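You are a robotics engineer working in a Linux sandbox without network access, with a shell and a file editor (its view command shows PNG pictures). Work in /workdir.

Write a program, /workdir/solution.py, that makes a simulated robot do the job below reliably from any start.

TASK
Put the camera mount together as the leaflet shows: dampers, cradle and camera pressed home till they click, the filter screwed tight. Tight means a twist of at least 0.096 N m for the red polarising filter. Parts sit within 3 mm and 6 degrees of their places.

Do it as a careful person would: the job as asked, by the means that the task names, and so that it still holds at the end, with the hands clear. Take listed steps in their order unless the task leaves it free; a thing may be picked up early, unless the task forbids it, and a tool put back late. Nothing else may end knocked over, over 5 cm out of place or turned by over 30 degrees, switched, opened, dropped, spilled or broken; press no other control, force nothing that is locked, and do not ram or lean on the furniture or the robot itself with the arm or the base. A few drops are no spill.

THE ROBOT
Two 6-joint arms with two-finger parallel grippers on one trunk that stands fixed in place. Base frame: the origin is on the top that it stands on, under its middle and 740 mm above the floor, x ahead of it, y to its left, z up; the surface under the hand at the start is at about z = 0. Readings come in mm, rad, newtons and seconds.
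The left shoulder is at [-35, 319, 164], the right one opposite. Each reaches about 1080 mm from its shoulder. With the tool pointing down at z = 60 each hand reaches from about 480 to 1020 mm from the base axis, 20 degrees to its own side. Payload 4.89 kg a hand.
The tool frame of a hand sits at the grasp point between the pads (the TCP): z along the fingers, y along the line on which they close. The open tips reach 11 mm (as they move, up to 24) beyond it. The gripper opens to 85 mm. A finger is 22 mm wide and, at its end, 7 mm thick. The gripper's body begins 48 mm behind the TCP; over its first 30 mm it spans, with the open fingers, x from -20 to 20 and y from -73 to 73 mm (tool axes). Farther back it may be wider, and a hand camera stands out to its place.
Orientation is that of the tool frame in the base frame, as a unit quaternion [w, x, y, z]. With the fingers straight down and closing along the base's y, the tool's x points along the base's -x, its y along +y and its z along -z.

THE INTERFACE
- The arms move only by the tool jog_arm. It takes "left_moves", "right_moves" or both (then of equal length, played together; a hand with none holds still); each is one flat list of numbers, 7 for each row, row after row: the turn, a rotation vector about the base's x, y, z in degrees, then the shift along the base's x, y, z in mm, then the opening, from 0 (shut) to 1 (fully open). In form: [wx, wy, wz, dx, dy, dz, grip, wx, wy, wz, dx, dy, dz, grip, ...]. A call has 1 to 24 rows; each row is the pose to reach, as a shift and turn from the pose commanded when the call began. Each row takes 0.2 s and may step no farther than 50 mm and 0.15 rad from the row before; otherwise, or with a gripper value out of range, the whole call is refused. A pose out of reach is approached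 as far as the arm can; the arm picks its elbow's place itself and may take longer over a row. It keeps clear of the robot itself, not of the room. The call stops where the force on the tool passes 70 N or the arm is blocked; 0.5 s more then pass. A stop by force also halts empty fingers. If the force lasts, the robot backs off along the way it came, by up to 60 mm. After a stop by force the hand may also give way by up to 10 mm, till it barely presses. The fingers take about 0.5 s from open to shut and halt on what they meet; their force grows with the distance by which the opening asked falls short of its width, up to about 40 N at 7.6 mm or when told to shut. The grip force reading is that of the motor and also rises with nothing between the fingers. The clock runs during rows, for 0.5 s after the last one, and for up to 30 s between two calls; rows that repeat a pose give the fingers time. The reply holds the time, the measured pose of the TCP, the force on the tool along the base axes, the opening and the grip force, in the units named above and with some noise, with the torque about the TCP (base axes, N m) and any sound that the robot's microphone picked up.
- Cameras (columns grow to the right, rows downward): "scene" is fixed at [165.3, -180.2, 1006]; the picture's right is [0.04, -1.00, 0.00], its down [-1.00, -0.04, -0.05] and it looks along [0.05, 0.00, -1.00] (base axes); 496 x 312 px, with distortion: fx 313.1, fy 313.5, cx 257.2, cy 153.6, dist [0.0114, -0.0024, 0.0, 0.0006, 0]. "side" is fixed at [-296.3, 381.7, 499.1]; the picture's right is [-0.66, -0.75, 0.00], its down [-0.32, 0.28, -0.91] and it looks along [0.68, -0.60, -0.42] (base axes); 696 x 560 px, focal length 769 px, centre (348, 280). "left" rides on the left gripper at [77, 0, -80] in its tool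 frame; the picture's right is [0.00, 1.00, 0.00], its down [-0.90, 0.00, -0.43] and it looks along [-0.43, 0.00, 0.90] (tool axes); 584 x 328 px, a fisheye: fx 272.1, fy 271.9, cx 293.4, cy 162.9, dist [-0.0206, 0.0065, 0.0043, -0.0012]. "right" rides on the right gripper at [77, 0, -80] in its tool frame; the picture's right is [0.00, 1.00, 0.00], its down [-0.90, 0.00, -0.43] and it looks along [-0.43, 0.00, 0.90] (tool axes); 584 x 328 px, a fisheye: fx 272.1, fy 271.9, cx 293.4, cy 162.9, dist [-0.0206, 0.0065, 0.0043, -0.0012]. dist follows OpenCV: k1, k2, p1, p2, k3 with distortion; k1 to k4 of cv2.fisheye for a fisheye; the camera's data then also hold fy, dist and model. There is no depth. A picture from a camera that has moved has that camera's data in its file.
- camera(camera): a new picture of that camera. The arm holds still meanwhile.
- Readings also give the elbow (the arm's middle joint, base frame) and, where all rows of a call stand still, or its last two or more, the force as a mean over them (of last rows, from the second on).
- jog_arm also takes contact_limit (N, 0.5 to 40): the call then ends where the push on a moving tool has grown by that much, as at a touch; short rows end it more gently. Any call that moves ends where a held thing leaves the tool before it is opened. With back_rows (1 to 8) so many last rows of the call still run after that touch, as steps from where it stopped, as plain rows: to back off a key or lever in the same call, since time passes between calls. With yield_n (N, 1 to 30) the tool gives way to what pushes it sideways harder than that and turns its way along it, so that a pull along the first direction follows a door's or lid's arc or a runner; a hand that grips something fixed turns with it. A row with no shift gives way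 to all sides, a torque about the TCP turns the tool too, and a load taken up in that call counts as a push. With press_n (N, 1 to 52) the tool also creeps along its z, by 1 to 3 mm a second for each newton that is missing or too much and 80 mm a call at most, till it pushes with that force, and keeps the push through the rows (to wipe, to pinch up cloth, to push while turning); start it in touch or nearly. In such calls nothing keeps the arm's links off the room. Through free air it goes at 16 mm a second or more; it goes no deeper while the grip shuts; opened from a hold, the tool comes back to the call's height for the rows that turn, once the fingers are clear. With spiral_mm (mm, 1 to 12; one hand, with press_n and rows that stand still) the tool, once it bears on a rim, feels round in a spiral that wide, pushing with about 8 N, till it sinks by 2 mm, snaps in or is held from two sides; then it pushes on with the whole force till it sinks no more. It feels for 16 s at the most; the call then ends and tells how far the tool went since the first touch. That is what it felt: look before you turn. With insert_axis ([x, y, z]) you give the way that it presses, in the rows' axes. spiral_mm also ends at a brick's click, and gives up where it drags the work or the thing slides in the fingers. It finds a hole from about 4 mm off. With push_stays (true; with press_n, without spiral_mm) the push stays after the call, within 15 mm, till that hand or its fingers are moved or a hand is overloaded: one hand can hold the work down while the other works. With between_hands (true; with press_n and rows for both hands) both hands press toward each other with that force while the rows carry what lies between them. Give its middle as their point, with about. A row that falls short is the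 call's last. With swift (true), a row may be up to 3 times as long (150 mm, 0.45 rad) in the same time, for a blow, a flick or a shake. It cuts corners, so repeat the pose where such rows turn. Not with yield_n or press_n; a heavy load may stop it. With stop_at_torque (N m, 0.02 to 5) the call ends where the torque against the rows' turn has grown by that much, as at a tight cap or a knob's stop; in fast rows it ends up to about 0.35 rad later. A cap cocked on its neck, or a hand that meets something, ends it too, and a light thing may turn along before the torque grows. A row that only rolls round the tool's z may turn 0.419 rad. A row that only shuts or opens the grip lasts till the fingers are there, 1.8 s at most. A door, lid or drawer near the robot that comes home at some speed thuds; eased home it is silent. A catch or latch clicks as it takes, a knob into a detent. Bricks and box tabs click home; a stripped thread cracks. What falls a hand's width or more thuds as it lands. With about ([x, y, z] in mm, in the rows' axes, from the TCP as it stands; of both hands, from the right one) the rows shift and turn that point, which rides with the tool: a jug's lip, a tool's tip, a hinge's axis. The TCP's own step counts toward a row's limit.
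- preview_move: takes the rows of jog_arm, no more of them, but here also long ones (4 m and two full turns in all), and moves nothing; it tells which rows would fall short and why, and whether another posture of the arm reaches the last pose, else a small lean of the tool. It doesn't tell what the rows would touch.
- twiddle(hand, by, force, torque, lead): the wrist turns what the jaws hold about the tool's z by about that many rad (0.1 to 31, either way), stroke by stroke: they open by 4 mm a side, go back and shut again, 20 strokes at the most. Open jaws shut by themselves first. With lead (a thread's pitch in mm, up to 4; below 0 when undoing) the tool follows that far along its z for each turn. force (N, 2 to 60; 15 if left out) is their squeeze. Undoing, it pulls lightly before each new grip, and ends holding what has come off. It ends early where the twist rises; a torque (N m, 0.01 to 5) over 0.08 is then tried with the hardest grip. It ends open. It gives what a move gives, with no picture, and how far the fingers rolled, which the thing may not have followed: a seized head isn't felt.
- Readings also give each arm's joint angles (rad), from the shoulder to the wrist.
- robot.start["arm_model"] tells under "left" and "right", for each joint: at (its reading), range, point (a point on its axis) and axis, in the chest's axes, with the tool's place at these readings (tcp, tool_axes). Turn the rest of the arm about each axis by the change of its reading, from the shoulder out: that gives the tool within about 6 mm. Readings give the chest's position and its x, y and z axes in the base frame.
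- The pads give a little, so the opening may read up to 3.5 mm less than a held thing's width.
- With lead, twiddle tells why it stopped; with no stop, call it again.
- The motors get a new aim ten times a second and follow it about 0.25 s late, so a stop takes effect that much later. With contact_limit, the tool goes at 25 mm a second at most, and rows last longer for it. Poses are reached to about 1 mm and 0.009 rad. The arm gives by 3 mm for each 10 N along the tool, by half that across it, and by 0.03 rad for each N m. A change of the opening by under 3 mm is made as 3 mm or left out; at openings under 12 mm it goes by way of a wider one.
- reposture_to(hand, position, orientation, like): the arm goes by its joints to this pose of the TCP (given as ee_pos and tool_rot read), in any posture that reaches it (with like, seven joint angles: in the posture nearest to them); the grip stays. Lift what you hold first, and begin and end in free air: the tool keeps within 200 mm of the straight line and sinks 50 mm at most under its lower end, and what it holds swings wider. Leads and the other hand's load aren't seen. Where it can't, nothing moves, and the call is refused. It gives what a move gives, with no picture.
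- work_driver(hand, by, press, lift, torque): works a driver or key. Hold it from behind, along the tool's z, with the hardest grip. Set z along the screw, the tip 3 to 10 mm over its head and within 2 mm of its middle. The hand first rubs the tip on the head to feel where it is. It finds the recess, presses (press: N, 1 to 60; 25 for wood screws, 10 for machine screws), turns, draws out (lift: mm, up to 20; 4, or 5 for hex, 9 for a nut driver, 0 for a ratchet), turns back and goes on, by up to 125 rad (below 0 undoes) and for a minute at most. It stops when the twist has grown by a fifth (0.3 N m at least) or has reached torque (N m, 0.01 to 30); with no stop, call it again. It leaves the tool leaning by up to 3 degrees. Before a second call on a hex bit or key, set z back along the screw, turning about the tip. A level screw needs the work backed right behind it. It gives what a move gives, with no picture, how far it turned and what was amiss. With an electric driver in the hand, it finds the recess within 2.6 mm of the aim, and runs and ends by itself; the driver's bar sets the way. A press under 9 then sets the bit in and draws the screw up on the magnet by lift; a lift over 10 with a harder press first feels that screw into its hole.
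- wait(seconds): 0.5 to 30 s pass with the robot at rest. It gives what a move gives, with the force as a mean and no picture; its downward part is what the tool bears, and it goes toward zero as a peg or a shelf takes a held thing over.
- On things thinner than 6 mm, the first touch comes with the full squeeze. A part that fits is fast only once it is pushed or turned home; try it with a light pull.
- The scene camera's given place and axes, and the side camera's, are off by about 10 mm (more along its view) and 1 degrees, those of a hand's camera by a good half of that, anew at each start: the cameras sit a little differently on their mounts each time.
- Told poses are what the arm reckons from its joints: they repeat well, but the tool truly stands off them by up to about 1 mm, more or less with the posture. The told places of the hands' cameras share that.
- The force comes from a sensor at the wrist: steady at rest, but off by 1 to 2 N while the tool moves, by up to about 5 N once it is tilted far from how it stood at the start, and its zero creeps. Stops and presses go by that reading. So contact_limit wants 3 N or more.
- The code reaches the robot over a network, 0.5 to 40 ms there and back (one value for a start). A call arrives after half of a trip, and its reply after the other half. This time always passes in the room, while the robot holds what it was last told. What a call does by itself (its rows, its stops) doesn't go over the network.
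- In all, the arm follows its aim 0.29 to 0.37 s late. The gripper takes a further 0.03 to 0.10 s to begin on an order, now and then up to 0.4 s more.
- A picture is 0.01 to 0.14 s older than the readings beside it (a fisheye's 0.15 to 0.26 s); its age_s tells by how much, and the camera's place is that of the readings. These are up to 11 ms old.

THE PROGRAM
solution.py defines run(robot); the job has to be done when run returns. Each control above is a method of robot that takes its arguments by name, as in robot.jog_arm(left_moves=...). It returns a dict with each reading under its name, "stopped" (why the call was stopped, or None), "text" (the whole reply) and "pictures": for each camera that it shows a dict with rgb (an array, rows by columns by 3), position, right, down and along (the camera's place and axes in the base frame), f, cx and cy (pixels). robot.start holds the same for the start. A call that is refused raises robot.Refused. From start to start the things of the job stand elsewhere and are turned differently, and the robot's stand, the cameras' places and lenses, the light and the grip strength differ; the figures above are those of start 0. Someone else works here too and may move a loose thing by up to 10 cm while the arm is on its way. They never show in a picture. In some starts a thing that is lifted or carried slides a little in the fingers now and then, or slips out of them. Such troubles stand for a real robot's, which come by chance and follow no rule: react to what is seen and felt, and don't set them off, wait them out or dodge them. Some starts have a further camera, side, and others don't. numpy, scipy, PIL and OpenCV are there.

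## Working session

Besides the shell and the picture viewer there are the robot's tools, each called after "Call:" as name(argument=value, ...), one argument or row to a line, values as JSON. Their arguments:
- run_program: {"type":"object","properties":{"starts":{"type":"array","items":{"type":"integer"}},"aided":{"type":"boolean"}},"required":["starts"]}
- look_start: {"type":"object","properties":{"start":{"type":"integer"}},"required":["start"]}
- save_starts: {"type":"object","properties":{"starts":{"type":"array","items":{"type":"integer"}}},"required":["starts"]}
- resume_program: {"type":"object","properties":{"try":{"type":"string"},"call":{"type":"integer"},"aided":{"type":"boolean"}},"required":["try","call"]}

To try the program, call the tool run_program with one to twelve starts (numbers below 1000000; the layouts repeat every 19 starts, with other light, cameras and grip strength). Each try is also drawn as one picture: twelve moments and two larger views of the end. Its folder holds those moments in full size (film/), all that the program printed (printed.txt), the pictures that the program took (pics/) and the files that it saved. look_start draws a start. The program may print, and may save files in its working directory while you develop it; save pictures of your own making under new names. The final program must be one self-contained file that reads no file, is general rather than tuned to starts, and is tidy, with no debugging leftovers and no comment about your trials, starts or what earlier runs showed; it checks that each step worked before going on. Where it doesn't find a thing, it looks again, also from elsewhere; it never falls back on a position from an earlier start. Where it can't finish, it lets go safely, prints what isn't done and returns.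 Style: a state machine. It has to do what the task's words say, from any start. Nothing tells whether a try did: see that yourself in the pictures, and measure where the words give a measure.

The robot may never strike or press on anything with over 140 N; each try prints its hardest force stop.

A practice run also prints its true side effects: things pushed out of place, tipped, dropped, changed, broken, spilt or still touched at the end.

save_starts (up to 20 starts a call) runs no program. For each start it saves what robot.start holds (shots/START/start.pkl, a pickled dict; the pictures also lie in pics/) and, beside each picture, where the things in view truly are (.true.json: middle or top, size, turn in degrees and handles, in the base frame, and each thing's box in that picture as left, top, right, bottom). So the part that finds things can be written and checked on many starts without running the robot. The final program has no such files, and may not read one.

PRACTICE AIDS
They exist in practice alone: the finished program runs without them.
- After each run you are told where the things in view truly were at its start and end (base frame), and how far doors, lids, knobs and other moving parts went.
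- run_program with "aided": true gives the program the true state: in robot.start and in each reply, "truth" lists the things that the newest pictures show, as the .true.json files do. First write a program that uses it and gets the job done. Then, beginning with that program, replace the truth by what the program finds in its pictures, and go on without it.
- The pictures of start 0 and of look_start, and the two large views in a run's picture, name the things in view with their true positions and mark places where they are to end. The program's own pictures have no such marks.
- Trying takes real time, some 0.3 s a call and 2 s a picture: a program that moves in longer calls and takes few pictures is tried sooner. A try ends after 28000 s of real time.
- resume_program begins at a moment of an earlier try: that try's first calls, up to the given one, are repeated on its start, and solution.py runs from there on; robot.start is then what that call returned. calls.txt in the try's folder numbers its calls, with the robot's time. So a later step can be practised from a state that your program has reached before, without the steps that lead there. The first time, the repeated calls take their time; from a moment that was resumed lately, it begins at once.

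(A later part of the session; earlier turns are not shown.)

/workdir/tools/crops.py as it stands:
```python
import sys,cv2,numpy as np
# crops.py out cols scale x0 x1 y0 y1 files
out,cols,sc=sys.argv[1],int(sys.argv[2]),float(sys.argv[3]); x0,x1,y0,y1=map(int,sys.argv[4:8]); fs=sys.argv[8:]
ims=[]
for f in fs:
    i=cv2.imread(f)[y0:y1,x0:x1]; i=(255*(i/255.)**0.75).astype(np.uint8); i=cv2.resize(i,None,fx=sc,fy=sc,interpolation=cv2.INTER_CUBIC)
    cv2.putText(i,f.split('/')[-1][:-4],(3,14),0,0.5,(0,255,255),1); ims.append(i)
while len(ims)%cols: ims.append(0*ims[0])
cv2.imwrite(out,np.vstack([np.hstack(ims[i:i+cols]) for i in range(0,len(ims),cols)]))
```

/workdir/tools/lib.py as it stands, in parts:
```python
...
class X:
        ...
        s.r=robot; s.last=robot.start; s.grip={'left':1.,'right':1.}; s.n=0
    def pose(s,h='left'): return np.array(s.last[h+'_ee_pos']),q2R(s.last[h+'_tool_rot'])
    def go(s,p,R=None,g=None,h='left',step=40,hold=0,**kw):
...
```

View /workdir/v/a.png

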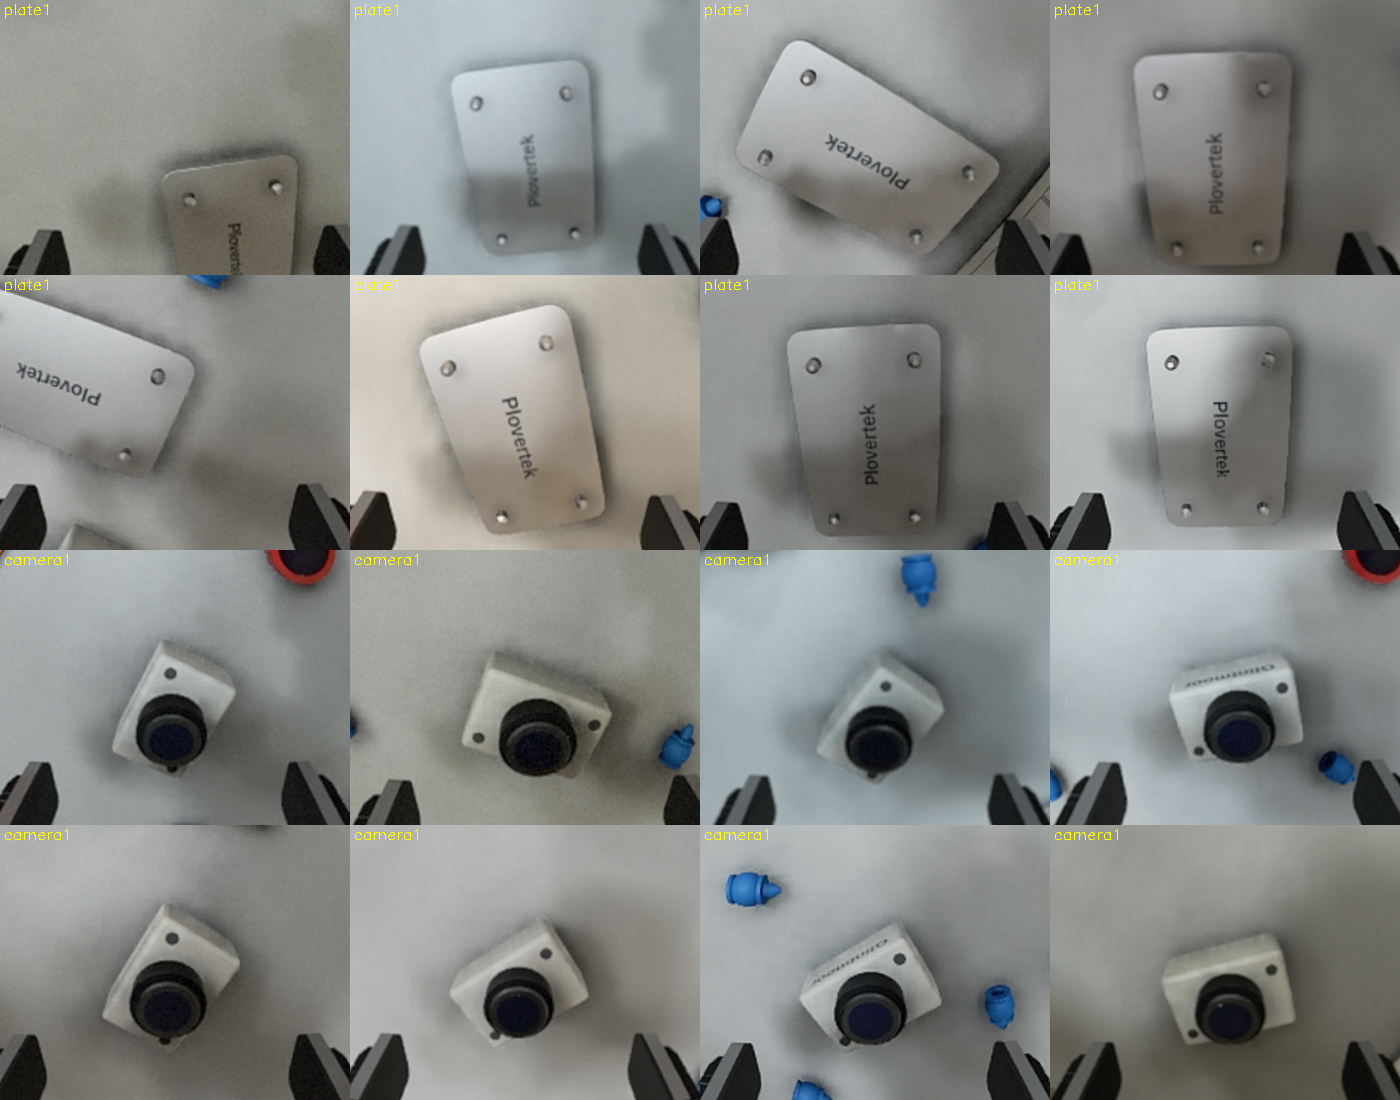

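View /workdir/v/b.png

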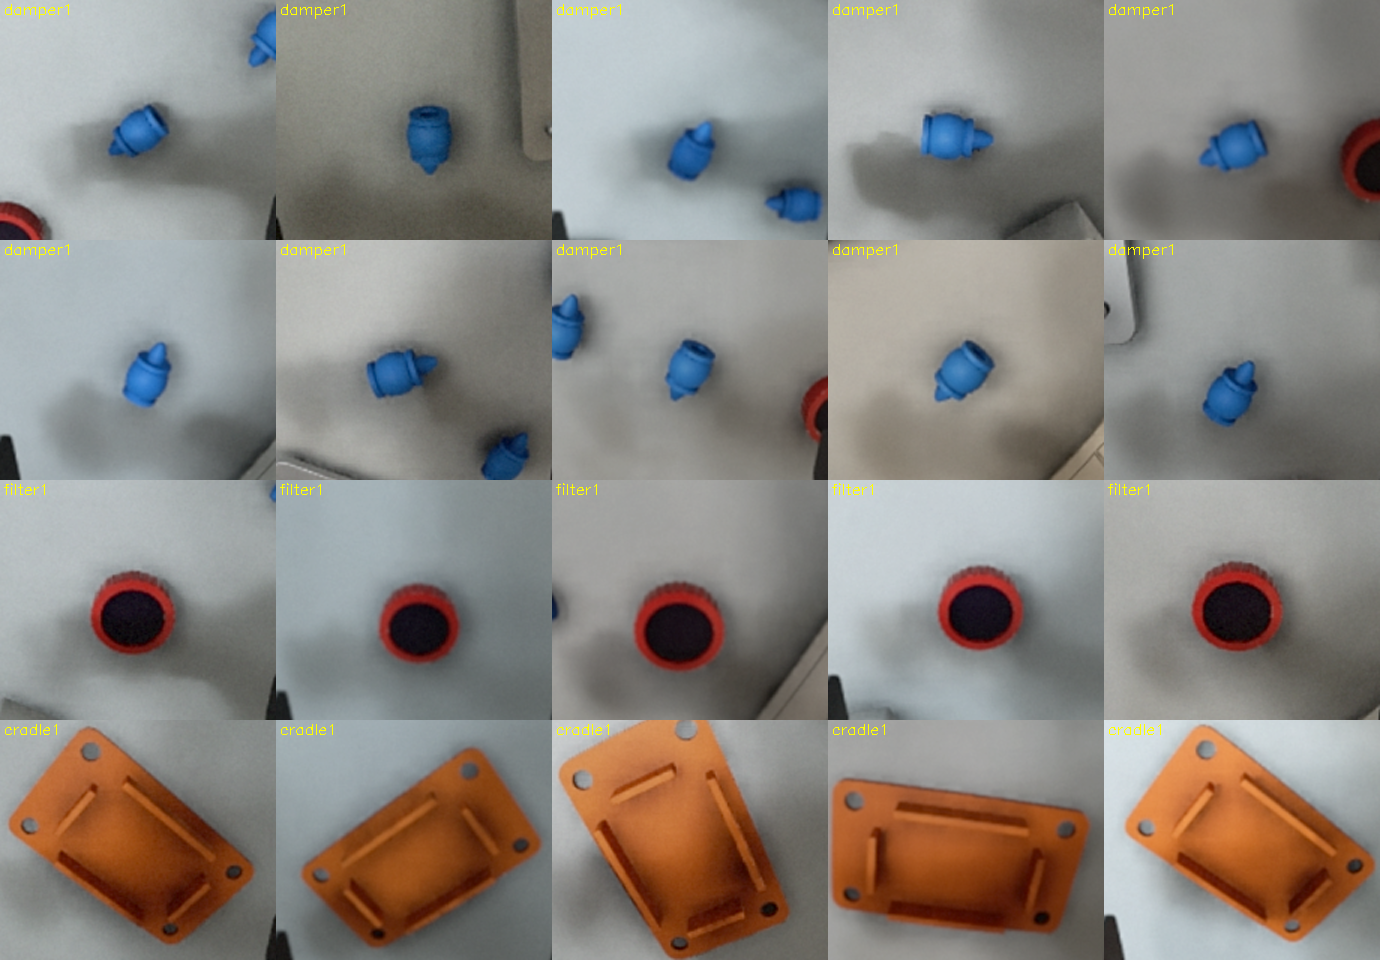

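```bash
mkdir -p /workdir/src && cd /workdir && python tools/crops.py v/a.png 4 1.2 152 432 90 328 $(ls runs/007_start10/*.png | grep -v film | head -4) runs/010_start10/cr{1,2,3,4}.png runs/010_start10/ca{1,2,3,4}.png runs/011_start10/f{1,2,3,4}.png; ls runs/007_start10 runs/009_start10 | tr '\n' ' '; cat runs/005_start0/truth.json | head -c 600
```

```text
runs/007_start10: Aa.pkl Aa.png Ab.pkl Ab.png Ac.pkl Ac.png Ad.pkl Ad.png Ba.pkl Ba.png Bb.pkl Bb.png Bc.pkl Bc.png Bd.pkl Bd.png calls.txt film film.png pics printed.txt solution.py  runs/009_start10: calls.txt film film.png four0.pkl four0.png four1.pkl four1.png pics printed.txt rolled.pkl rolled.png solution.py [{"name": "mount plate", "centre": [251.0, -387.0, 8.0], "size": [112.0, 66.0, 16.0], "yaw": -174.0, "tilt": 0, "foot_top_z": [0.0, 16.0]}, {"name": "blue rubber damper", "centre": [438.0, 35.0, 8.0], "size": [17.0, 17.0, 26.0], "yaw": 82.0, "tilt": 90, "foot_top_z": [0.0, 17.0]}, {"name": "blue rubber damper", "centre": [411.0, -29.0, 8.0], "size": [17.0, 17.0, 26.0], "yaw": 68.0, "tilt": 90, "foot_top_z": [0.0, 17.0]}, {"name": "blue rubber damper", "centre": [434.0, -301.0, 8.0], "size": [17.0, 17.0, 26.0], "yaw": -149.0, "tilt": 90, "foot_top_z": [0.0, 17.0]}, {"name": "blue rubber damper"
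```

View /workdir/v/a.png

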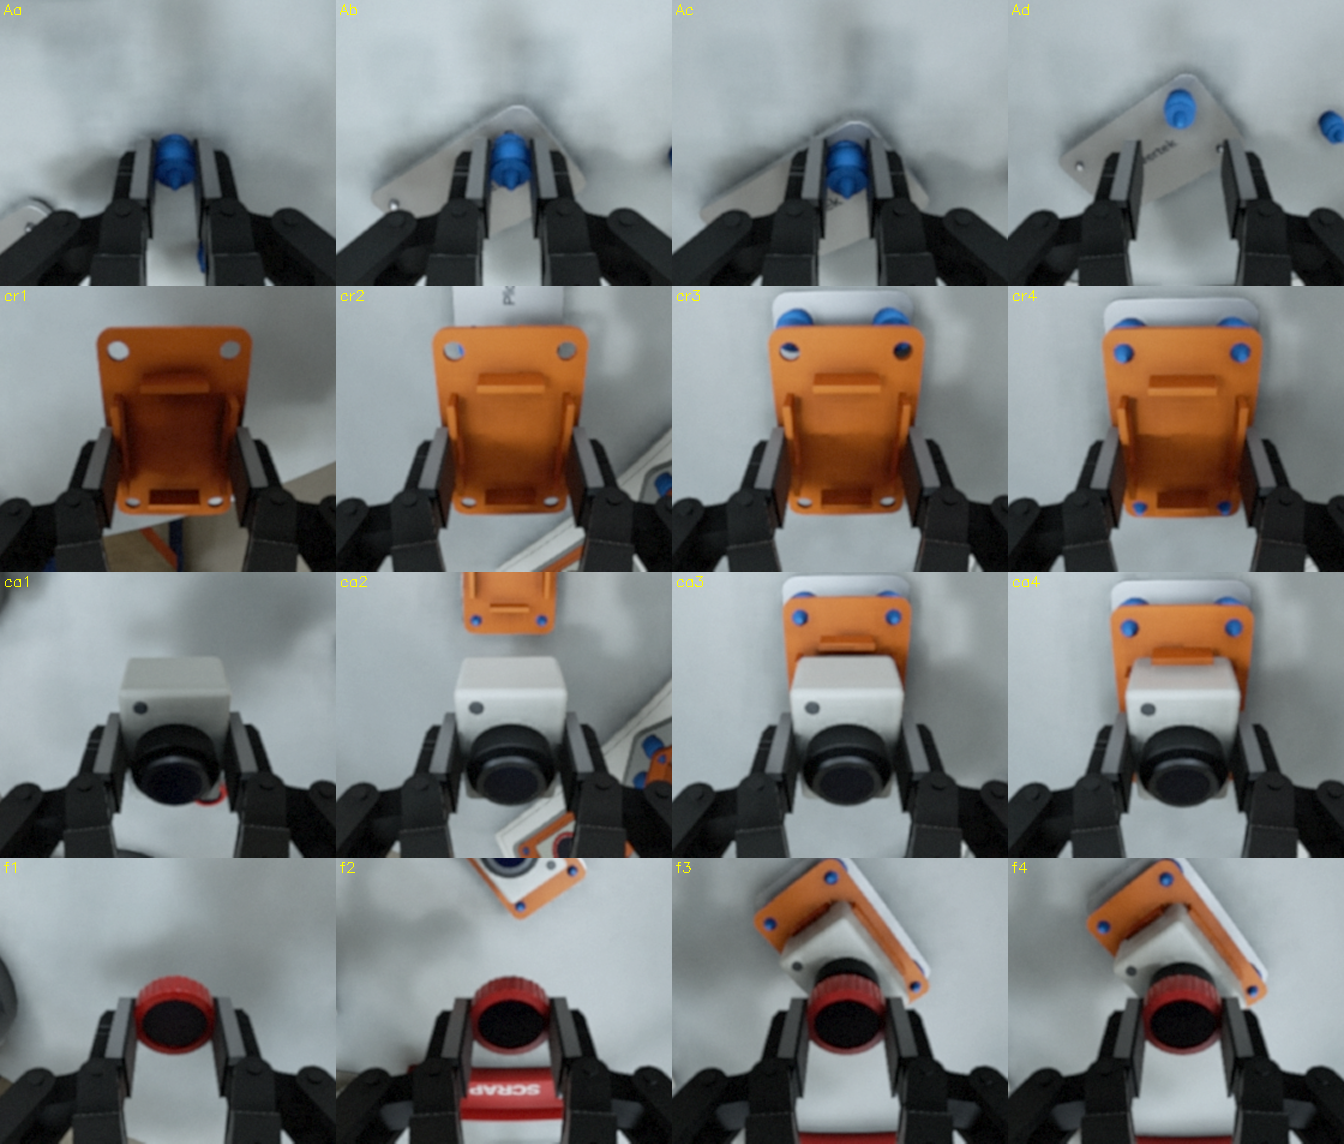

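```bash
cd /workdir && cat > src/10_head.py <<'EOF'
"""Puts the camera mount together: four dampers on the plate, then cradle, camera and filter.

The left arm does the work and sees with its hand camera; the right arm stands aside and only
fetches what the left one cannot reach.  Lengths are in mm, headings and tilts in degrees.
"""
import itertools
from collections import namedtuple

import cv2
import numpy as np
from scipy.ndimage import gaussian_filter1d
from scipy.optimize import least_squares
from scipy.spatial.transform import Rotation

norm = np.linalg.norm
UP = np.array([0., 0., 1.])


# ---------------------------------------------------------------- poses

def turn(axis, degrees):
    return Rotation.from_euler(axis, degrees, degrees=True).as_matrix()


def heading(degrees):
    return np.array([np.cos(np.radians(degrees)), np.sin(np.radians(degrees)), 0.])


def bearing(vector):
    return np.degrees(np.arctan2(vector[1], vector[0]))


def apart(a, b):
    """Distance of two points as seen from above."""
    return float(np.hypot(a[0] - b[0], a[1] - b[1]))


class Pose:
    """A frame: its origin p and its axes, the columns of R."""

    def __init__(self, p, R=np.eye(3)):
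        self.p, self.R = np.array(p, float), R

    def __matmul__(self, other):
        return Pose(self.p + self.R @ other.p, self.R @ other.R)

    def __add__(self, shift):
        return Pose(self.p + shift, self.R)

    def __call__(self, points):
        return np.asarray(points, float) @ self.R.T + self.p

    def inverse(self):
        return Pose(-self.R.T @ self.p, self.R.T)

    @property
    def yaw(self):
        return bearing(self.R[:, 0])


def hand_axes(side, tilt=0.):
    """Fingers down, the camera on that side, and the wrist leaning toward the camera by tilt."""
    return turn('z', side) @ turn('y', tilt) @ np.diag([1., -1., -1.])


EOF
cat > src/20_parts.py <<'EOF'
# ---------------------------------------------------------------- the parts, each from the middle of its underside

def rings(profile, x=0., y=0.):
    """Points on a round body; the profile lists (radius, height)."""
    a = np.linspace(0, 2 * np.pi, 32, endpoint=False)
    return np.vstack([np.c_[x + r * np.cos(a), y + r * np.sin(a), z + 0 * a] for r, z in profile])


def block(length, width, corner, heights, x=0., y=0.):
    """Points on a block with rounded upright edges."""
    ring = rings([(corner, z) for z in heights])
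    ring[:, :2] += np.sign(ring[:, :2] + 1e-9) * [length / 2 - corner, width / 2 - corner] + [x, y]
    return ring


# An outline is the union of convex pieces, and stands out in one of a view's channels (or against it).
Outline = namedtuple('Outline', 'channel pieces sign', defaults=[1])
PINS = [(41., 21.), (41., -21.), (-41., -21.), (-41., 21.)]
PLATE_TOP, DAMPER_TOP, CRADLE_FLOOR, LENS_TOP = 9., 18., 3., 46.
OUTLINES = {
    'plate': [Outline('light', [block(112, 66, 8, [PLATE_TOP])])],
    'damper': [Outline('blue', [rings([(7.5, 0), (7.5, 2)]), rings([(7.5, 16), (7.5, 18)]),
                                rings([(6.8, 3), (8, 6), (8.4, 9), (8, 12), (6.8, 15)]),
                                rings([(3.4, 18), (3.4, 21), (1, 26)])])],
    'cradle': [Outline('orange', [block(100, 58, 6, [0, CRADLE_FLOOR])]
                       + [block(48, 3, .3, [3, 14], y=y) for y in (-22, 22)]
                       + [block(3, 24, .3, [3, 14], x=x) for x in (-31, 31)]),
               Outline('orange', [rings([(3.4, 1.5)], x, y) for x, y in PINS], -1)],
    'camera': [Outline('dark', [rings([(16, 30), (16, 40)]), rings([(13.5, 40), (13.5, LENS_TOP)])]),
               Outline('dark', [rings([(2.5, 30)], s * 23, s * 12) for s in (-1, 1)]),
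               Outline('light', [block(58, 40, 3, [0, 30])])],
    'filter': [Outline('red', [rings([(17.3, 0), (17.3, 11)])]),
               Outline('red', [rings([(13, 11)])], -1)],
}


EOF
cat > src/30_view.py <<'EOF'
# ---------------------------------------------------------------- pictures

class View:
    """A hand camera's picture, with the camera's place corrected by its error on the mount."""

    def __init__(self, picture, error=np.zeros(6)):
        self.rgb = picture['rgb']
        u, _, vt = np.linalg.svd(np.c_[picture['right'], picture['down'], picture['along']])
        self.told = Pose(picture['position'], u @ vt)
        self.dist = picture['dist']
        self.focal = np.array([picture['f'], picture['fy']])
        self.centre = np.array([picture['cx'], picture['cy']])
        self.correct(error)
        self.split_colours()

    def correct(self, error):
        self.pose = self.told @ Pose(error[:3], Rotation.from_rotvec(error[3:]).as_matrix())

    def split_colours(self):
        """Channels in which the parts stand out, scaled so that the grey table is white."""
        height, width = self.rgb.shape[:2]
        middle = self.rgb[:height * 3 // 5, width // 4:-width // 4].reshape(-1, 3).astype(np.float32)
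        grey = middle[(np.ptp(middle, axis=1) < .3 * middle.max(1)) & (middle.max(1) > 50)]
        table = np.median(grey if len(grey) else middle + 1, axis=0)
        r, g, b = cv2.split(cv2.GaussianBlur(self.rgb / table, (0, 0), .6))
        light = (r + g + b) / 3
        warm = (r - b) / (r + b + .2)
        yellow = (g - b) / np.maximum(r - b, .05)
        self.mask = {'blue': (b - r) / (b + r + .3) > .3,
                     'orange': (warm > .3) & (yellow > .13) & (yellow < .65),
                     'red': (warm > .3) & (yellow <= .13),
                     'dark': np.maximum(np.maximum(r, g), b) < .4}
        self.channel = {'blue': b - r, 'orange': r - b, 'red': r - g, 'dark': -np.maximum(r, g),
                        'light': 3 * np.log(light + .1)}

    def bend(self, angle):
        return angle * np.polyval([*self.dist[::-1], 1.], angle * angle)

    def pixels(self, points):
        v = (np.asarray(points, float) - self.pose.p) @ self.pose.R
        r = np.hypot(v[..., 0], v[..., 1]) + 1e-9
        angle = np.minimum(np.arctan2(r, v[..., 2]), 1.5)
        return v[..., :2] * (self.bend(angle) / r)[..., None] * self.focal + self.centre

    def rays(self, pixels):
        d = (pixels - self.centre) / self.focal
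        r = norm(d, axis=-1) + 1e-9
        angle = r
        for _ in range(5):
            angle = angle + r - self.bend(angle)
        return np.concatenate([d * (np.sin(angle) / r)[..., None], np.cos(angle)[..., None]], -1) @ self.pose.R.T

    def cast(self, points, height):
        """Where the rays through these points meet the level plane at that height."""
        v = points - self.pose.p
        return self.pose.p + v * ((height - self.pose.p[2]) / v[..., 2:])

    def sample(self, image, points):
        """The image's values where a 2-d array of points appears; NaN outside the picture."""
        uv = self.pixels(points).astype(np.float32)
        values = cv2.remap(image.astype(np.float32), uv[..., 0], uv[..., 1], cv2.INTER_LINEAR, borderValue=np.nan)
        return np.where(norm(uv - self.centre, axis=-1) < 285, values, np.nan)


EOF
cat > src/40_fit.py <<'EOF'
# ---------------------------------------------------------------- fitting a part's outline to pictures

def silhouette(view, pieces, pose, height, spacing):
    """Points of the part (in its own frame) that form its outline in a view, and their outward directions."""
    hulls, points, normals, owners = [], [], [], []
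    for k, piece in enumerate(pieces):
        flat = view.cast(pose(piece), height)[:, :2]
        order = cv2.convexHull(flat.astype(np.float32), returnPoints=False)[:, 0]
        order = np.r_[order, order[0]]
        sides = np.diff(flat[order], axis=0)
        lengths = norm(sides, axis=1) + 1e-9
        outward = sides[:, ::-1] * [1, -1] / lengths[:, None]
        hulls.append((flat[order[:-1]], outward))
        ends = np.r_[0, np.cumsum(lengths)]
        along = np.linspace(0, ends[-1], max(6, int(ends[-1] / spacing)), endpoint=False)
        points.append(np.stack([np.interp(along, ends, piece[order, i]) for i in range(3)], 1))
        normals.append(outward[np.searchsorted(ends, along, 'right') - 1])
        owners.append(np.full(len(along), k))
    points, normals, owners = np.vstack(points), np.vstack(normals), np.concatenate(owners)
    flat = view.cast(pose(points), height)[:, :2]
    shown = np.ones(len(points), bool)
    for k, (corners, outward) in enumerate(hulls):
        shown &= (owners == k) | ((flat @ outward.T - (corners * outward).sum(1)).max(1) > 0)
    return points[shown], np.c_[normals, np.zeros(len(normals))][shown]


Edges = namedtuple('Edges', 'view height pixel points normals found weight')


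def find_edges(view, outline, pose, reach):
    """Seeks the outline's edge in the picture, up to reach mm (and 2 pixels at least) to either side."""
    middle = pose(np.vstack(outline.pieces).mean(0))
    pixel = norm(middle - view.pose.p) / view.focal[0]
    points, normals = silhouette(view, outline.pieces, pose, middle[2], 2.5 * pixel)
    flat = view.cast(pose(points), middle[2])
    count = int(2 * max(2, reach / pixel)) + 2
    offsets = np.arange(-count, count + 1) * pixel / 2
    across = flat[:, None] + normals[:, None] * offsets[:, None]
    profile = view.sample(view.channel[outline.channel], across)
    slope = -outline.sign * 2 * gaussian_filter1d(np.nan_to_num(profile), 1.2, order=1, mode='nearest')
    best = 1 + np.argmax((slope * (1 - .5 * (offsets / offsets[-1]) ** 2))[:, 1:-1], axis=1)
    before, peak, after = (slope[np.arange(len(best)), best + k] for k in (-1, 0, 1))
    shift = np.clip((before - after) / np.minimum(2 * (before - 2 * peak + after), -1e-6), -.5, .5)
    found = flat + normals * (offsets[best] + shift * pixel / 2)[:, None]
    weight = np.clip(peak / .06 - .4, 0, 1)
    weight[np.isnan(profile).any(1)] = np.nan
    if outline.sign > 0 and outline.channel != 'dark':
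        beyond = view.sample(view.mask['dark'], (flat + normals * 3 * pixel)[:, None])[:, 0]
        weight[beyond > .5] = np.nan
    seen = ~np.isnan(weight)
    return Edges(view, middle[2], pixel, points[seen], normals[seen], found[seen], weight[seen]), len(points)


def misfit(edges, pose):
    """How far, in pixels, each edge that was found lies from the outline of the part in that pose."""
    return np.concatenate([((e.found - e.view.cast(pose(e.points), e.height)) * e.normals).sum(1) / e.pixel
                           for e in edges])


Fit = namedtuple('Fit', 'pose score shown')
ON_TABLE = (20, 20, 0, 0, 0, .5)


def fit(views, kind, start, slack=ON_TABLE, axes=np.eye(3), reaches=(4, 2, 1, 1)):
    """Moves the part from start until its outlines lie on the pictures' edges.

    slack tells how far it may well be off: in mm along the axes, then in rad about them.  The score is
    the share of the visible outline that is borne out, and shown is the share of it that is visible.
    """
    free = np.diag(np.array(slack, float))[np.array(slack) > 0]

    def moved(amounts):
        step = amounts @ free
        return Pose(start.p + axes @ step[:3], Rotation.from_rotvec(axes @ step[3:]).as_matrix() @ start.R)

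    amounts = np.zeros(len(free))
    for reach in reaches:
        edges, counts = zip(*(find_edges(v, o, moved(amounts), reach) for v in views for o in OUTLINES[kind]))
        weight = np.concatenate([e.weight for e in edges])
        if weight.sum() < 8:
            return Fit(start, 0., 0.)
        miss = misfit(edges, moved(amounts))
        slopes = np.stack([(miss - misfit(edges, moved(amounts + d))) / 1e-3 for d in np.eye(len(free)) * 1e-3], 1)
        step = np.zeros(len(free))
        for scale in (reach * 2, reach, reach * .6, reach * .6):
            trust = weight / (1 + ((miss - slopes @ step) / scale) ** 2) ** 2
            weighted = slopes.T * trust
            step = np.linalg.solve(weighted @ slopes + np.eye(len(free)), weighted @ miss - amounts)
        amounts = amounts + step
    support = weight * np.exp(-(misfit(edges, moved(amounts)) / 1.2) ** 2)
    return Fit(moved(amounts), support.mean(), len(weight) / sum(counts))


EOF
cat > tools/dev.py <<'EOF'
import glob,pickle,json,sys,os,time
for _f in sorted(glob.glob('/workdir/src/[0-9]*.py')): exec(compile(open(_f).read(),_f,'exec'))
CALS=pickle.load(open('/workdir/v/cals.pkl','rb'))
def load(f,cal=None):
    p,last,truth=pickle.load(open(f,'rb'))
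    if cal is None: cal=CALS.get(os.path.dirname(f),CALS['runs/005_start10'])
    v=View(p,cal); v.last=last; v.truth=truth; v.name=f; return v
def tcp(last,h='left'):
    q=last[h+'_tool_rot']; return Pose(last[h+'_ee_pos'],Rotation.from_quat([q[1],q[2],q[3],q[0]]).as_matrix())
def truepose(t):
    k=t['name'].split()[-1]; c=np.array(t['centre'])
    if k=='damper' and t['tilt']>45:
        R=turn('z',t['yaw']+180)@turn('y',90); return k,Pose(np.r_[c[:2],8.5]-13*R[:,2],R)
    return k,Pose([c[0],c[1],t['foot_top_z'][0]],turn('z',t['yaw']))
def overlay(v,items,size=110,sc=3,centre=None):
    im=cv2.resize((255*(v.rgb[...,::-1]/255.)**.8).astype(np.uint8),None,fx=sc,fy=sc,interpolation=cv2.INTER_CUBIC)
    for kind,pose in items:
        for o in OUTLINES[kind]:
            e,_=find_edges(v,o,pose,1)
            if not len(e.points): continue
            for a,b,w in zip(v.pixels(pose(e.points)),v.pixels(e.found),e.weight):
                cv2.circle(im,tuple(((a+.5)*sc-.5).round().astype(int)),1,(0,255,0),-1)
                if w>.3: cv2.circle(im,tuple(((b+.5)*sc-.5).round().astype(int)),0,(255,0,255),-1)
    if size is None: return im
    c=v.pixels(items[0][1]([0,0,12]) if centre is None else centre)*sc
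    return cv2.getRectSubPix(im,(size*sc,size*sc),(float(round(c[0])),float(round(c[1]))))
def grid(ims,cols,out='v/a.png',labels=None):
    ims=[i.copy() for i in ims]
    for i,l in zip(ims,labels or []): cv2.putText(i,l,(3,14),0,.45,(0,255,255),1)
    while len(ims)%cols: ims.append(0*ims[0])
    cv2.imwrite(out,np.vstack([np.hstack(ims[i:i+cols]) for i in range(0,len(ims),cols)]))
EOF
cat > tools/t1.py <<'EOF'
exec(open('tools/dev.py').read())
ims=[];lab=[]
for kind,size,sc in (('plate',180,2),('camera',120,3),('cradle',180,2),('damper',60,6),('filter',72,5)):
  for d in ('runs/005_start3','runs/005_start7','runs/005_start14','runs/005_start25'):
    f=f'{d}/{kind}1.pkl'
    if not os.path.exists(f): continue
    v=load(f); ts=[truepose(t) for t in v.truth]; ts=[p for k,p in ts if k==kind]
    P=min(ts,key=lambda p:norm(v.pixels(p.p)-v.centre))
    t=time.time(); r=fit([v],kind,P); t=time.time()-t
    print(kind,d,(r.pose.p-P.p).round(1),round(Rotation.from_matrix(r.pose.R@P.R.T).as_rotvec(degrees=True)[2],1),round(r.score,2),round(r.shown,2),round(t,3))
    ims.append(overlay(v,[(kind,r.pose)],size,sc)); lab.append(f[9:])
grid(ims,4,labels=lab)
EOF
python tools/t1.py
```

```text
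plate runs/005_start3 [1.3 1.1 0. ] -0.6 0.58 0.82 0.018
plate runs/005_start7 [-0.9  0.9  0. ] 0.2 0.59 0.77 0.007
plate runs/005_start14 [ 0.1 -0.6  0. ] -0.4 0.75 0.7 0.017
plate runs/005_start25 [-0.2  0.2  0. ] 0.5 0.59 0.87 0.007
camera runs/005_start7 [-0.9  0.   0. ] -0.3 0.61 0.85 0.03
cradle runs/005_start3 [0.8 0.7 0. ] 0.3 0.84 0.98 0.032
cradle runs/005_start7 [-0.8 -0.   0. ] 0.4 0.89 0.94 0.021
cradle runs/005_start14 [ 0.2 -1.2  0. ] 0.5 0.84 1.0 0.025
damper runs/005_start3 [1.  0.3 0. ] 0.4 0.91 0.98 0.006
damper runs/005_start7 [-1.2 -0.3  0. ] 0.5 0.93 1.0 0.006
damper runs/005_start14 [ 0.1 -0.9  0. ] -0.3 0.73 1.0 0.014
damper runs/005_start25 [-1.1 -0.4  0. ] 0.4 0.85 1.0 0.011
filter runs/005_start3 [1.2 0.6 0. ] 0.5 0.85 1.0 0.007
filter runs/005_start7 [-1.  -0.4  0. ] 1.0 0.82 0.92 0.009
filter runs/005_start14 [ 0.5 -1.   0. ] 0.7 0.83 0.98 0.01
filter runs/005_start25 [-0.6  0.   0. ] 2.7 0.84 1.0 0.008
```

View /workdir/v/a.png

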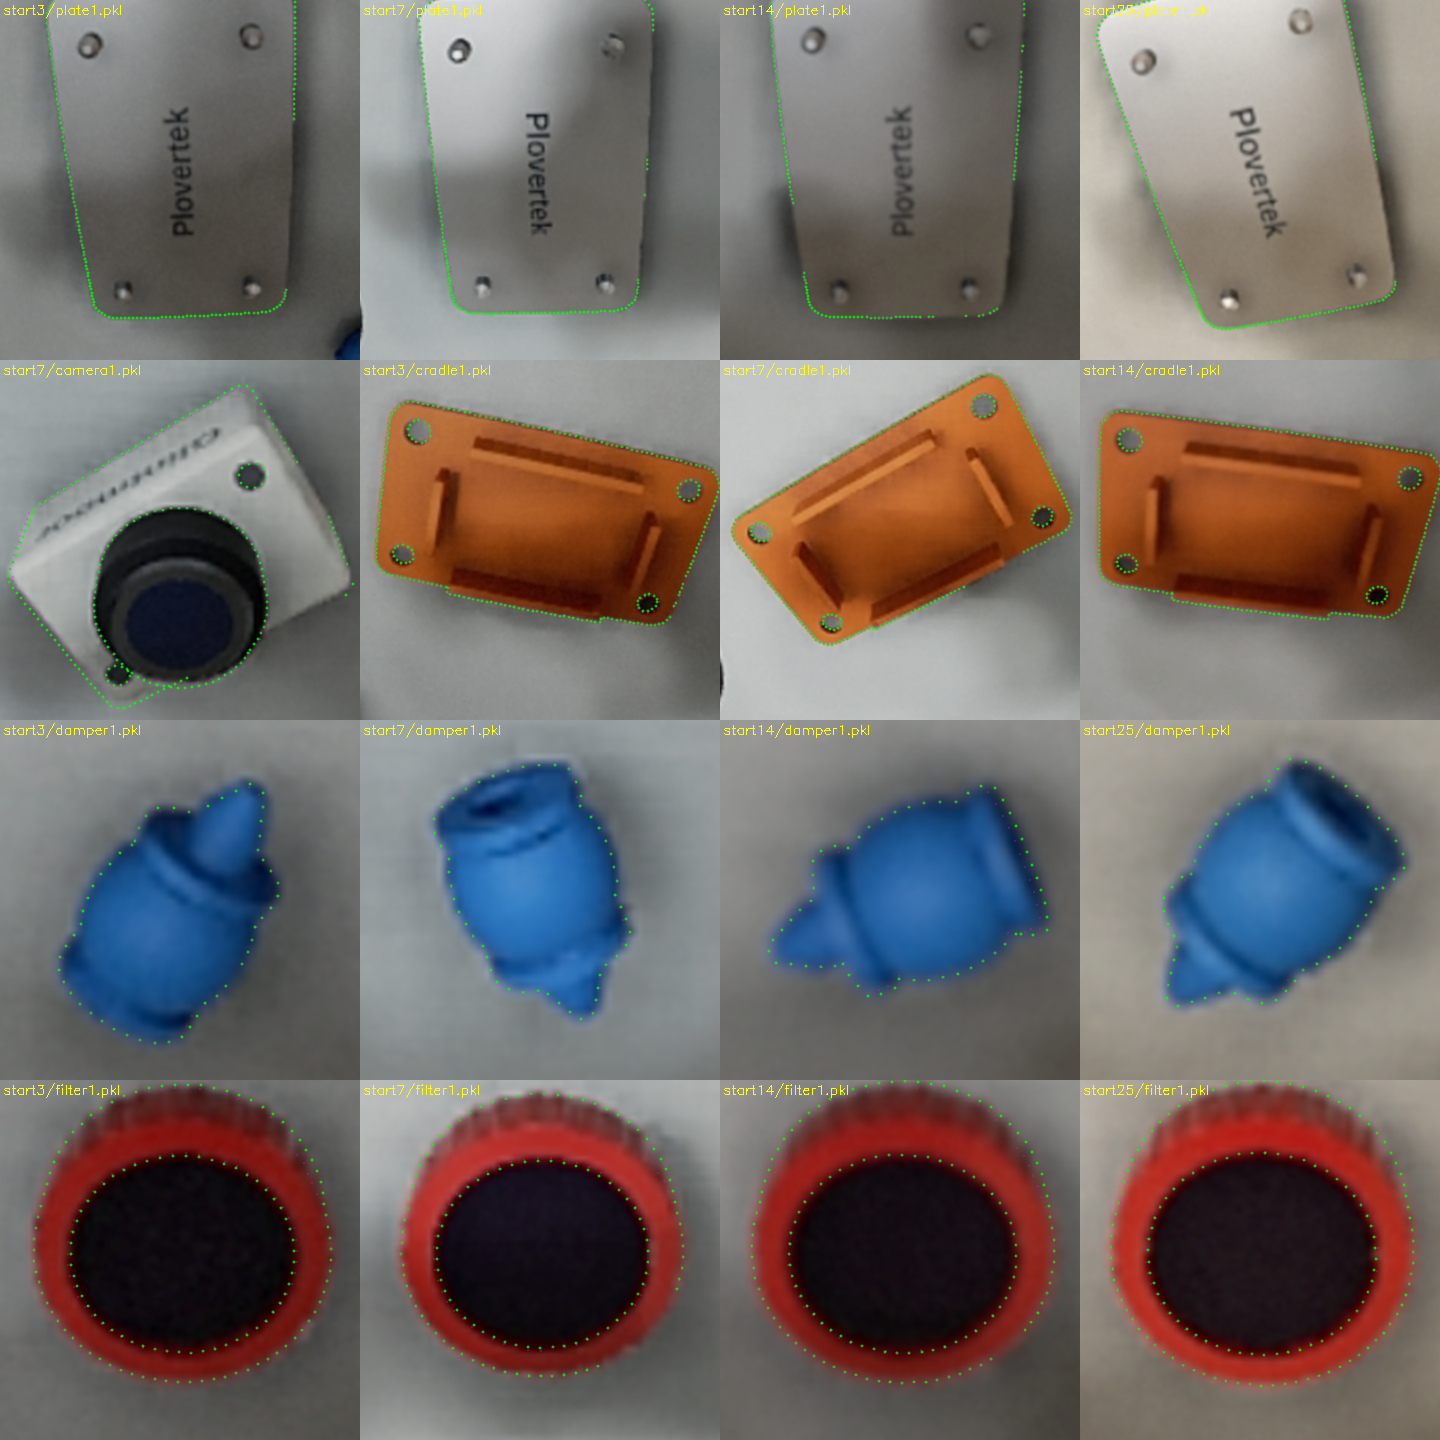

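```bash
cd /workdir && cat > tools/t2.py <<'EOF'
exec(open('tools/dev.py').read())
ims=[];lab=[]
def rect(v,P,z,w,h,res):
    X,Y=np.meshgrid(np.arange(-w/2,w/2,res)+res/2,-np.arange(-h/2,h/2,res)-res/2)
    uv=v.pixels(P(np.stack([X,Y,z+0*X],-1))).astype(np.float32)
    return cv2.remap(v.rgb[...,::-1],uv[...,0],uv[...,1],cv2.INTER_CUBIC)
for d in sorted(CALS):
    vs=[load(f) for f in glob.glob(d+'/cal?.pkl')+glob.glob(d+'/plate?.pkl')]
    P=[truepose(t)[1] for t in vs[-1].truth if 'plate' in t['name']]
    if not P or d[-6:] in ('start1','tart17'): continue
    P=P[0]
    r=fit(vs,'plate',P,(20,20,10,0,0,.5))
    out=[]
    for kind in ('cradle','filter','camera','damper'):
        ws=[load(f) for f in glob.glob(d+'/cal?.pkl')+glob.glob(d+f'/{kind}?.pkl')]
        Q=[truepose(t)[1] for t in json.load(open(d+'/truth.json')) if t['name'].endswith(kind)][0]
        q=fit(ws,kind,Q,(20,20,10,0,0,.5)); out.append((kind,(q.pose.p-Q.p).round(1)))
    print(d[9:],(r.pose.p-P.p).round(1),round(r.score,2),*[f'{k} {o}' for k,o in out])
    for f in glob.glob(d+'/plate1.pkl'):
        im=rect(load(f),r.pose,9,136,90,.2).astype(float); im=(255*np.clip(im/np.percentile(im,97),0,1)**.8).astype(np.uint8)
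        for x in (-56,56): im[::25,int((x+68)*5)]=(0,255,0)
        for y in (-33,33): im[int((y+45)*5),::25]=(0,255,0)
        for x,y in PINS: cv2.circle(im,(int((x+68)*5),int((y+45)*5)),1,(0,255,0))
        ims.append(im); lab.append(f[9:])
grid(ims,2,labels=lab)
EOF
python tools/t2.py
```

```text
start0 [-1.7 -0.4 -3.6] 0.48 cradle [0.4 1.  0.3] filter [ 1.2  0.2 -0. ] camera [ 0.8  0.4 -0.8] damper [0.8 0.1 0. ]
start10 [-0.4  0.8 -2.1] 0.61 cradle [ 0.2  0.6 -1.2] filter [-0.4  1.1 -1.6] camera [-0.4  0.8 -0.6] damper [-0.3  1.  -1.4]
start12 [-0.3 -0.1 -2.3] 0.76 cradle [-0.8  0.3 -0.8] filter [-1.  -0.7 -0.7] camera [-0.9 -0.8 -2.4] damper [ 0.4  0.3 -0.5]
start14 [-0.  -0.5  0.4] 0.68 cradle [-0.3 -0.8  0.2] filter [ 0.4 -1.  -0.1] camera [-1.5 -1.7 -1.4] damper [ 0.  -0.4  0.4]
start15 [-1.5 -0.7 -2.4] 0.55 cradle [-1.4 -0.1 -1.3] filter [-0.6  0.8 -1.5] camera [-0.4  0.4 -1.5] damper [-2.   0.5 -1. ]
start18 [ 1.3 -0.2 -2.8] 0.33 cradle [ 0.7  0.7 -0.3] filter [0.9 0.5 0.3] camera [ 0.4  0.4 -0.8] damper [ 1.   0.7 -0.8]
start25 [-0.7 -0.3 -0.6] 0.73 cradle [-1.4 -1.6 -0.2] filter [-0.6 -0.3 -0.5] camera [-0.8 -1.4  0.3] damper [-1.  -0.3 -0.4]
start3 [0.4 1.8 0.2] 0.69 cradle [0.4 1.8 1. ] filter [0.8 1.1 0.7] camera [-0.8  0.1 -2.2] damper [0.3 1.  0.2]
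start7 [-1.6  0.4 -0. ] 0.72 cradle [-1.1  0.2  0.3] filter [-1.4 -0.2 -0.1] camera [-0.8 -0.5 -1.7] damper [-1.3 -0.3 -0.3]
start9 [-0.5 -0.1  0.3] 0.68 cradle [-0.2 -0.   0.4] filter [-0.3  0.7  0.9] camera [ 0.  -0.7 -1. ] damper [0.1 0.3 0.2]
```

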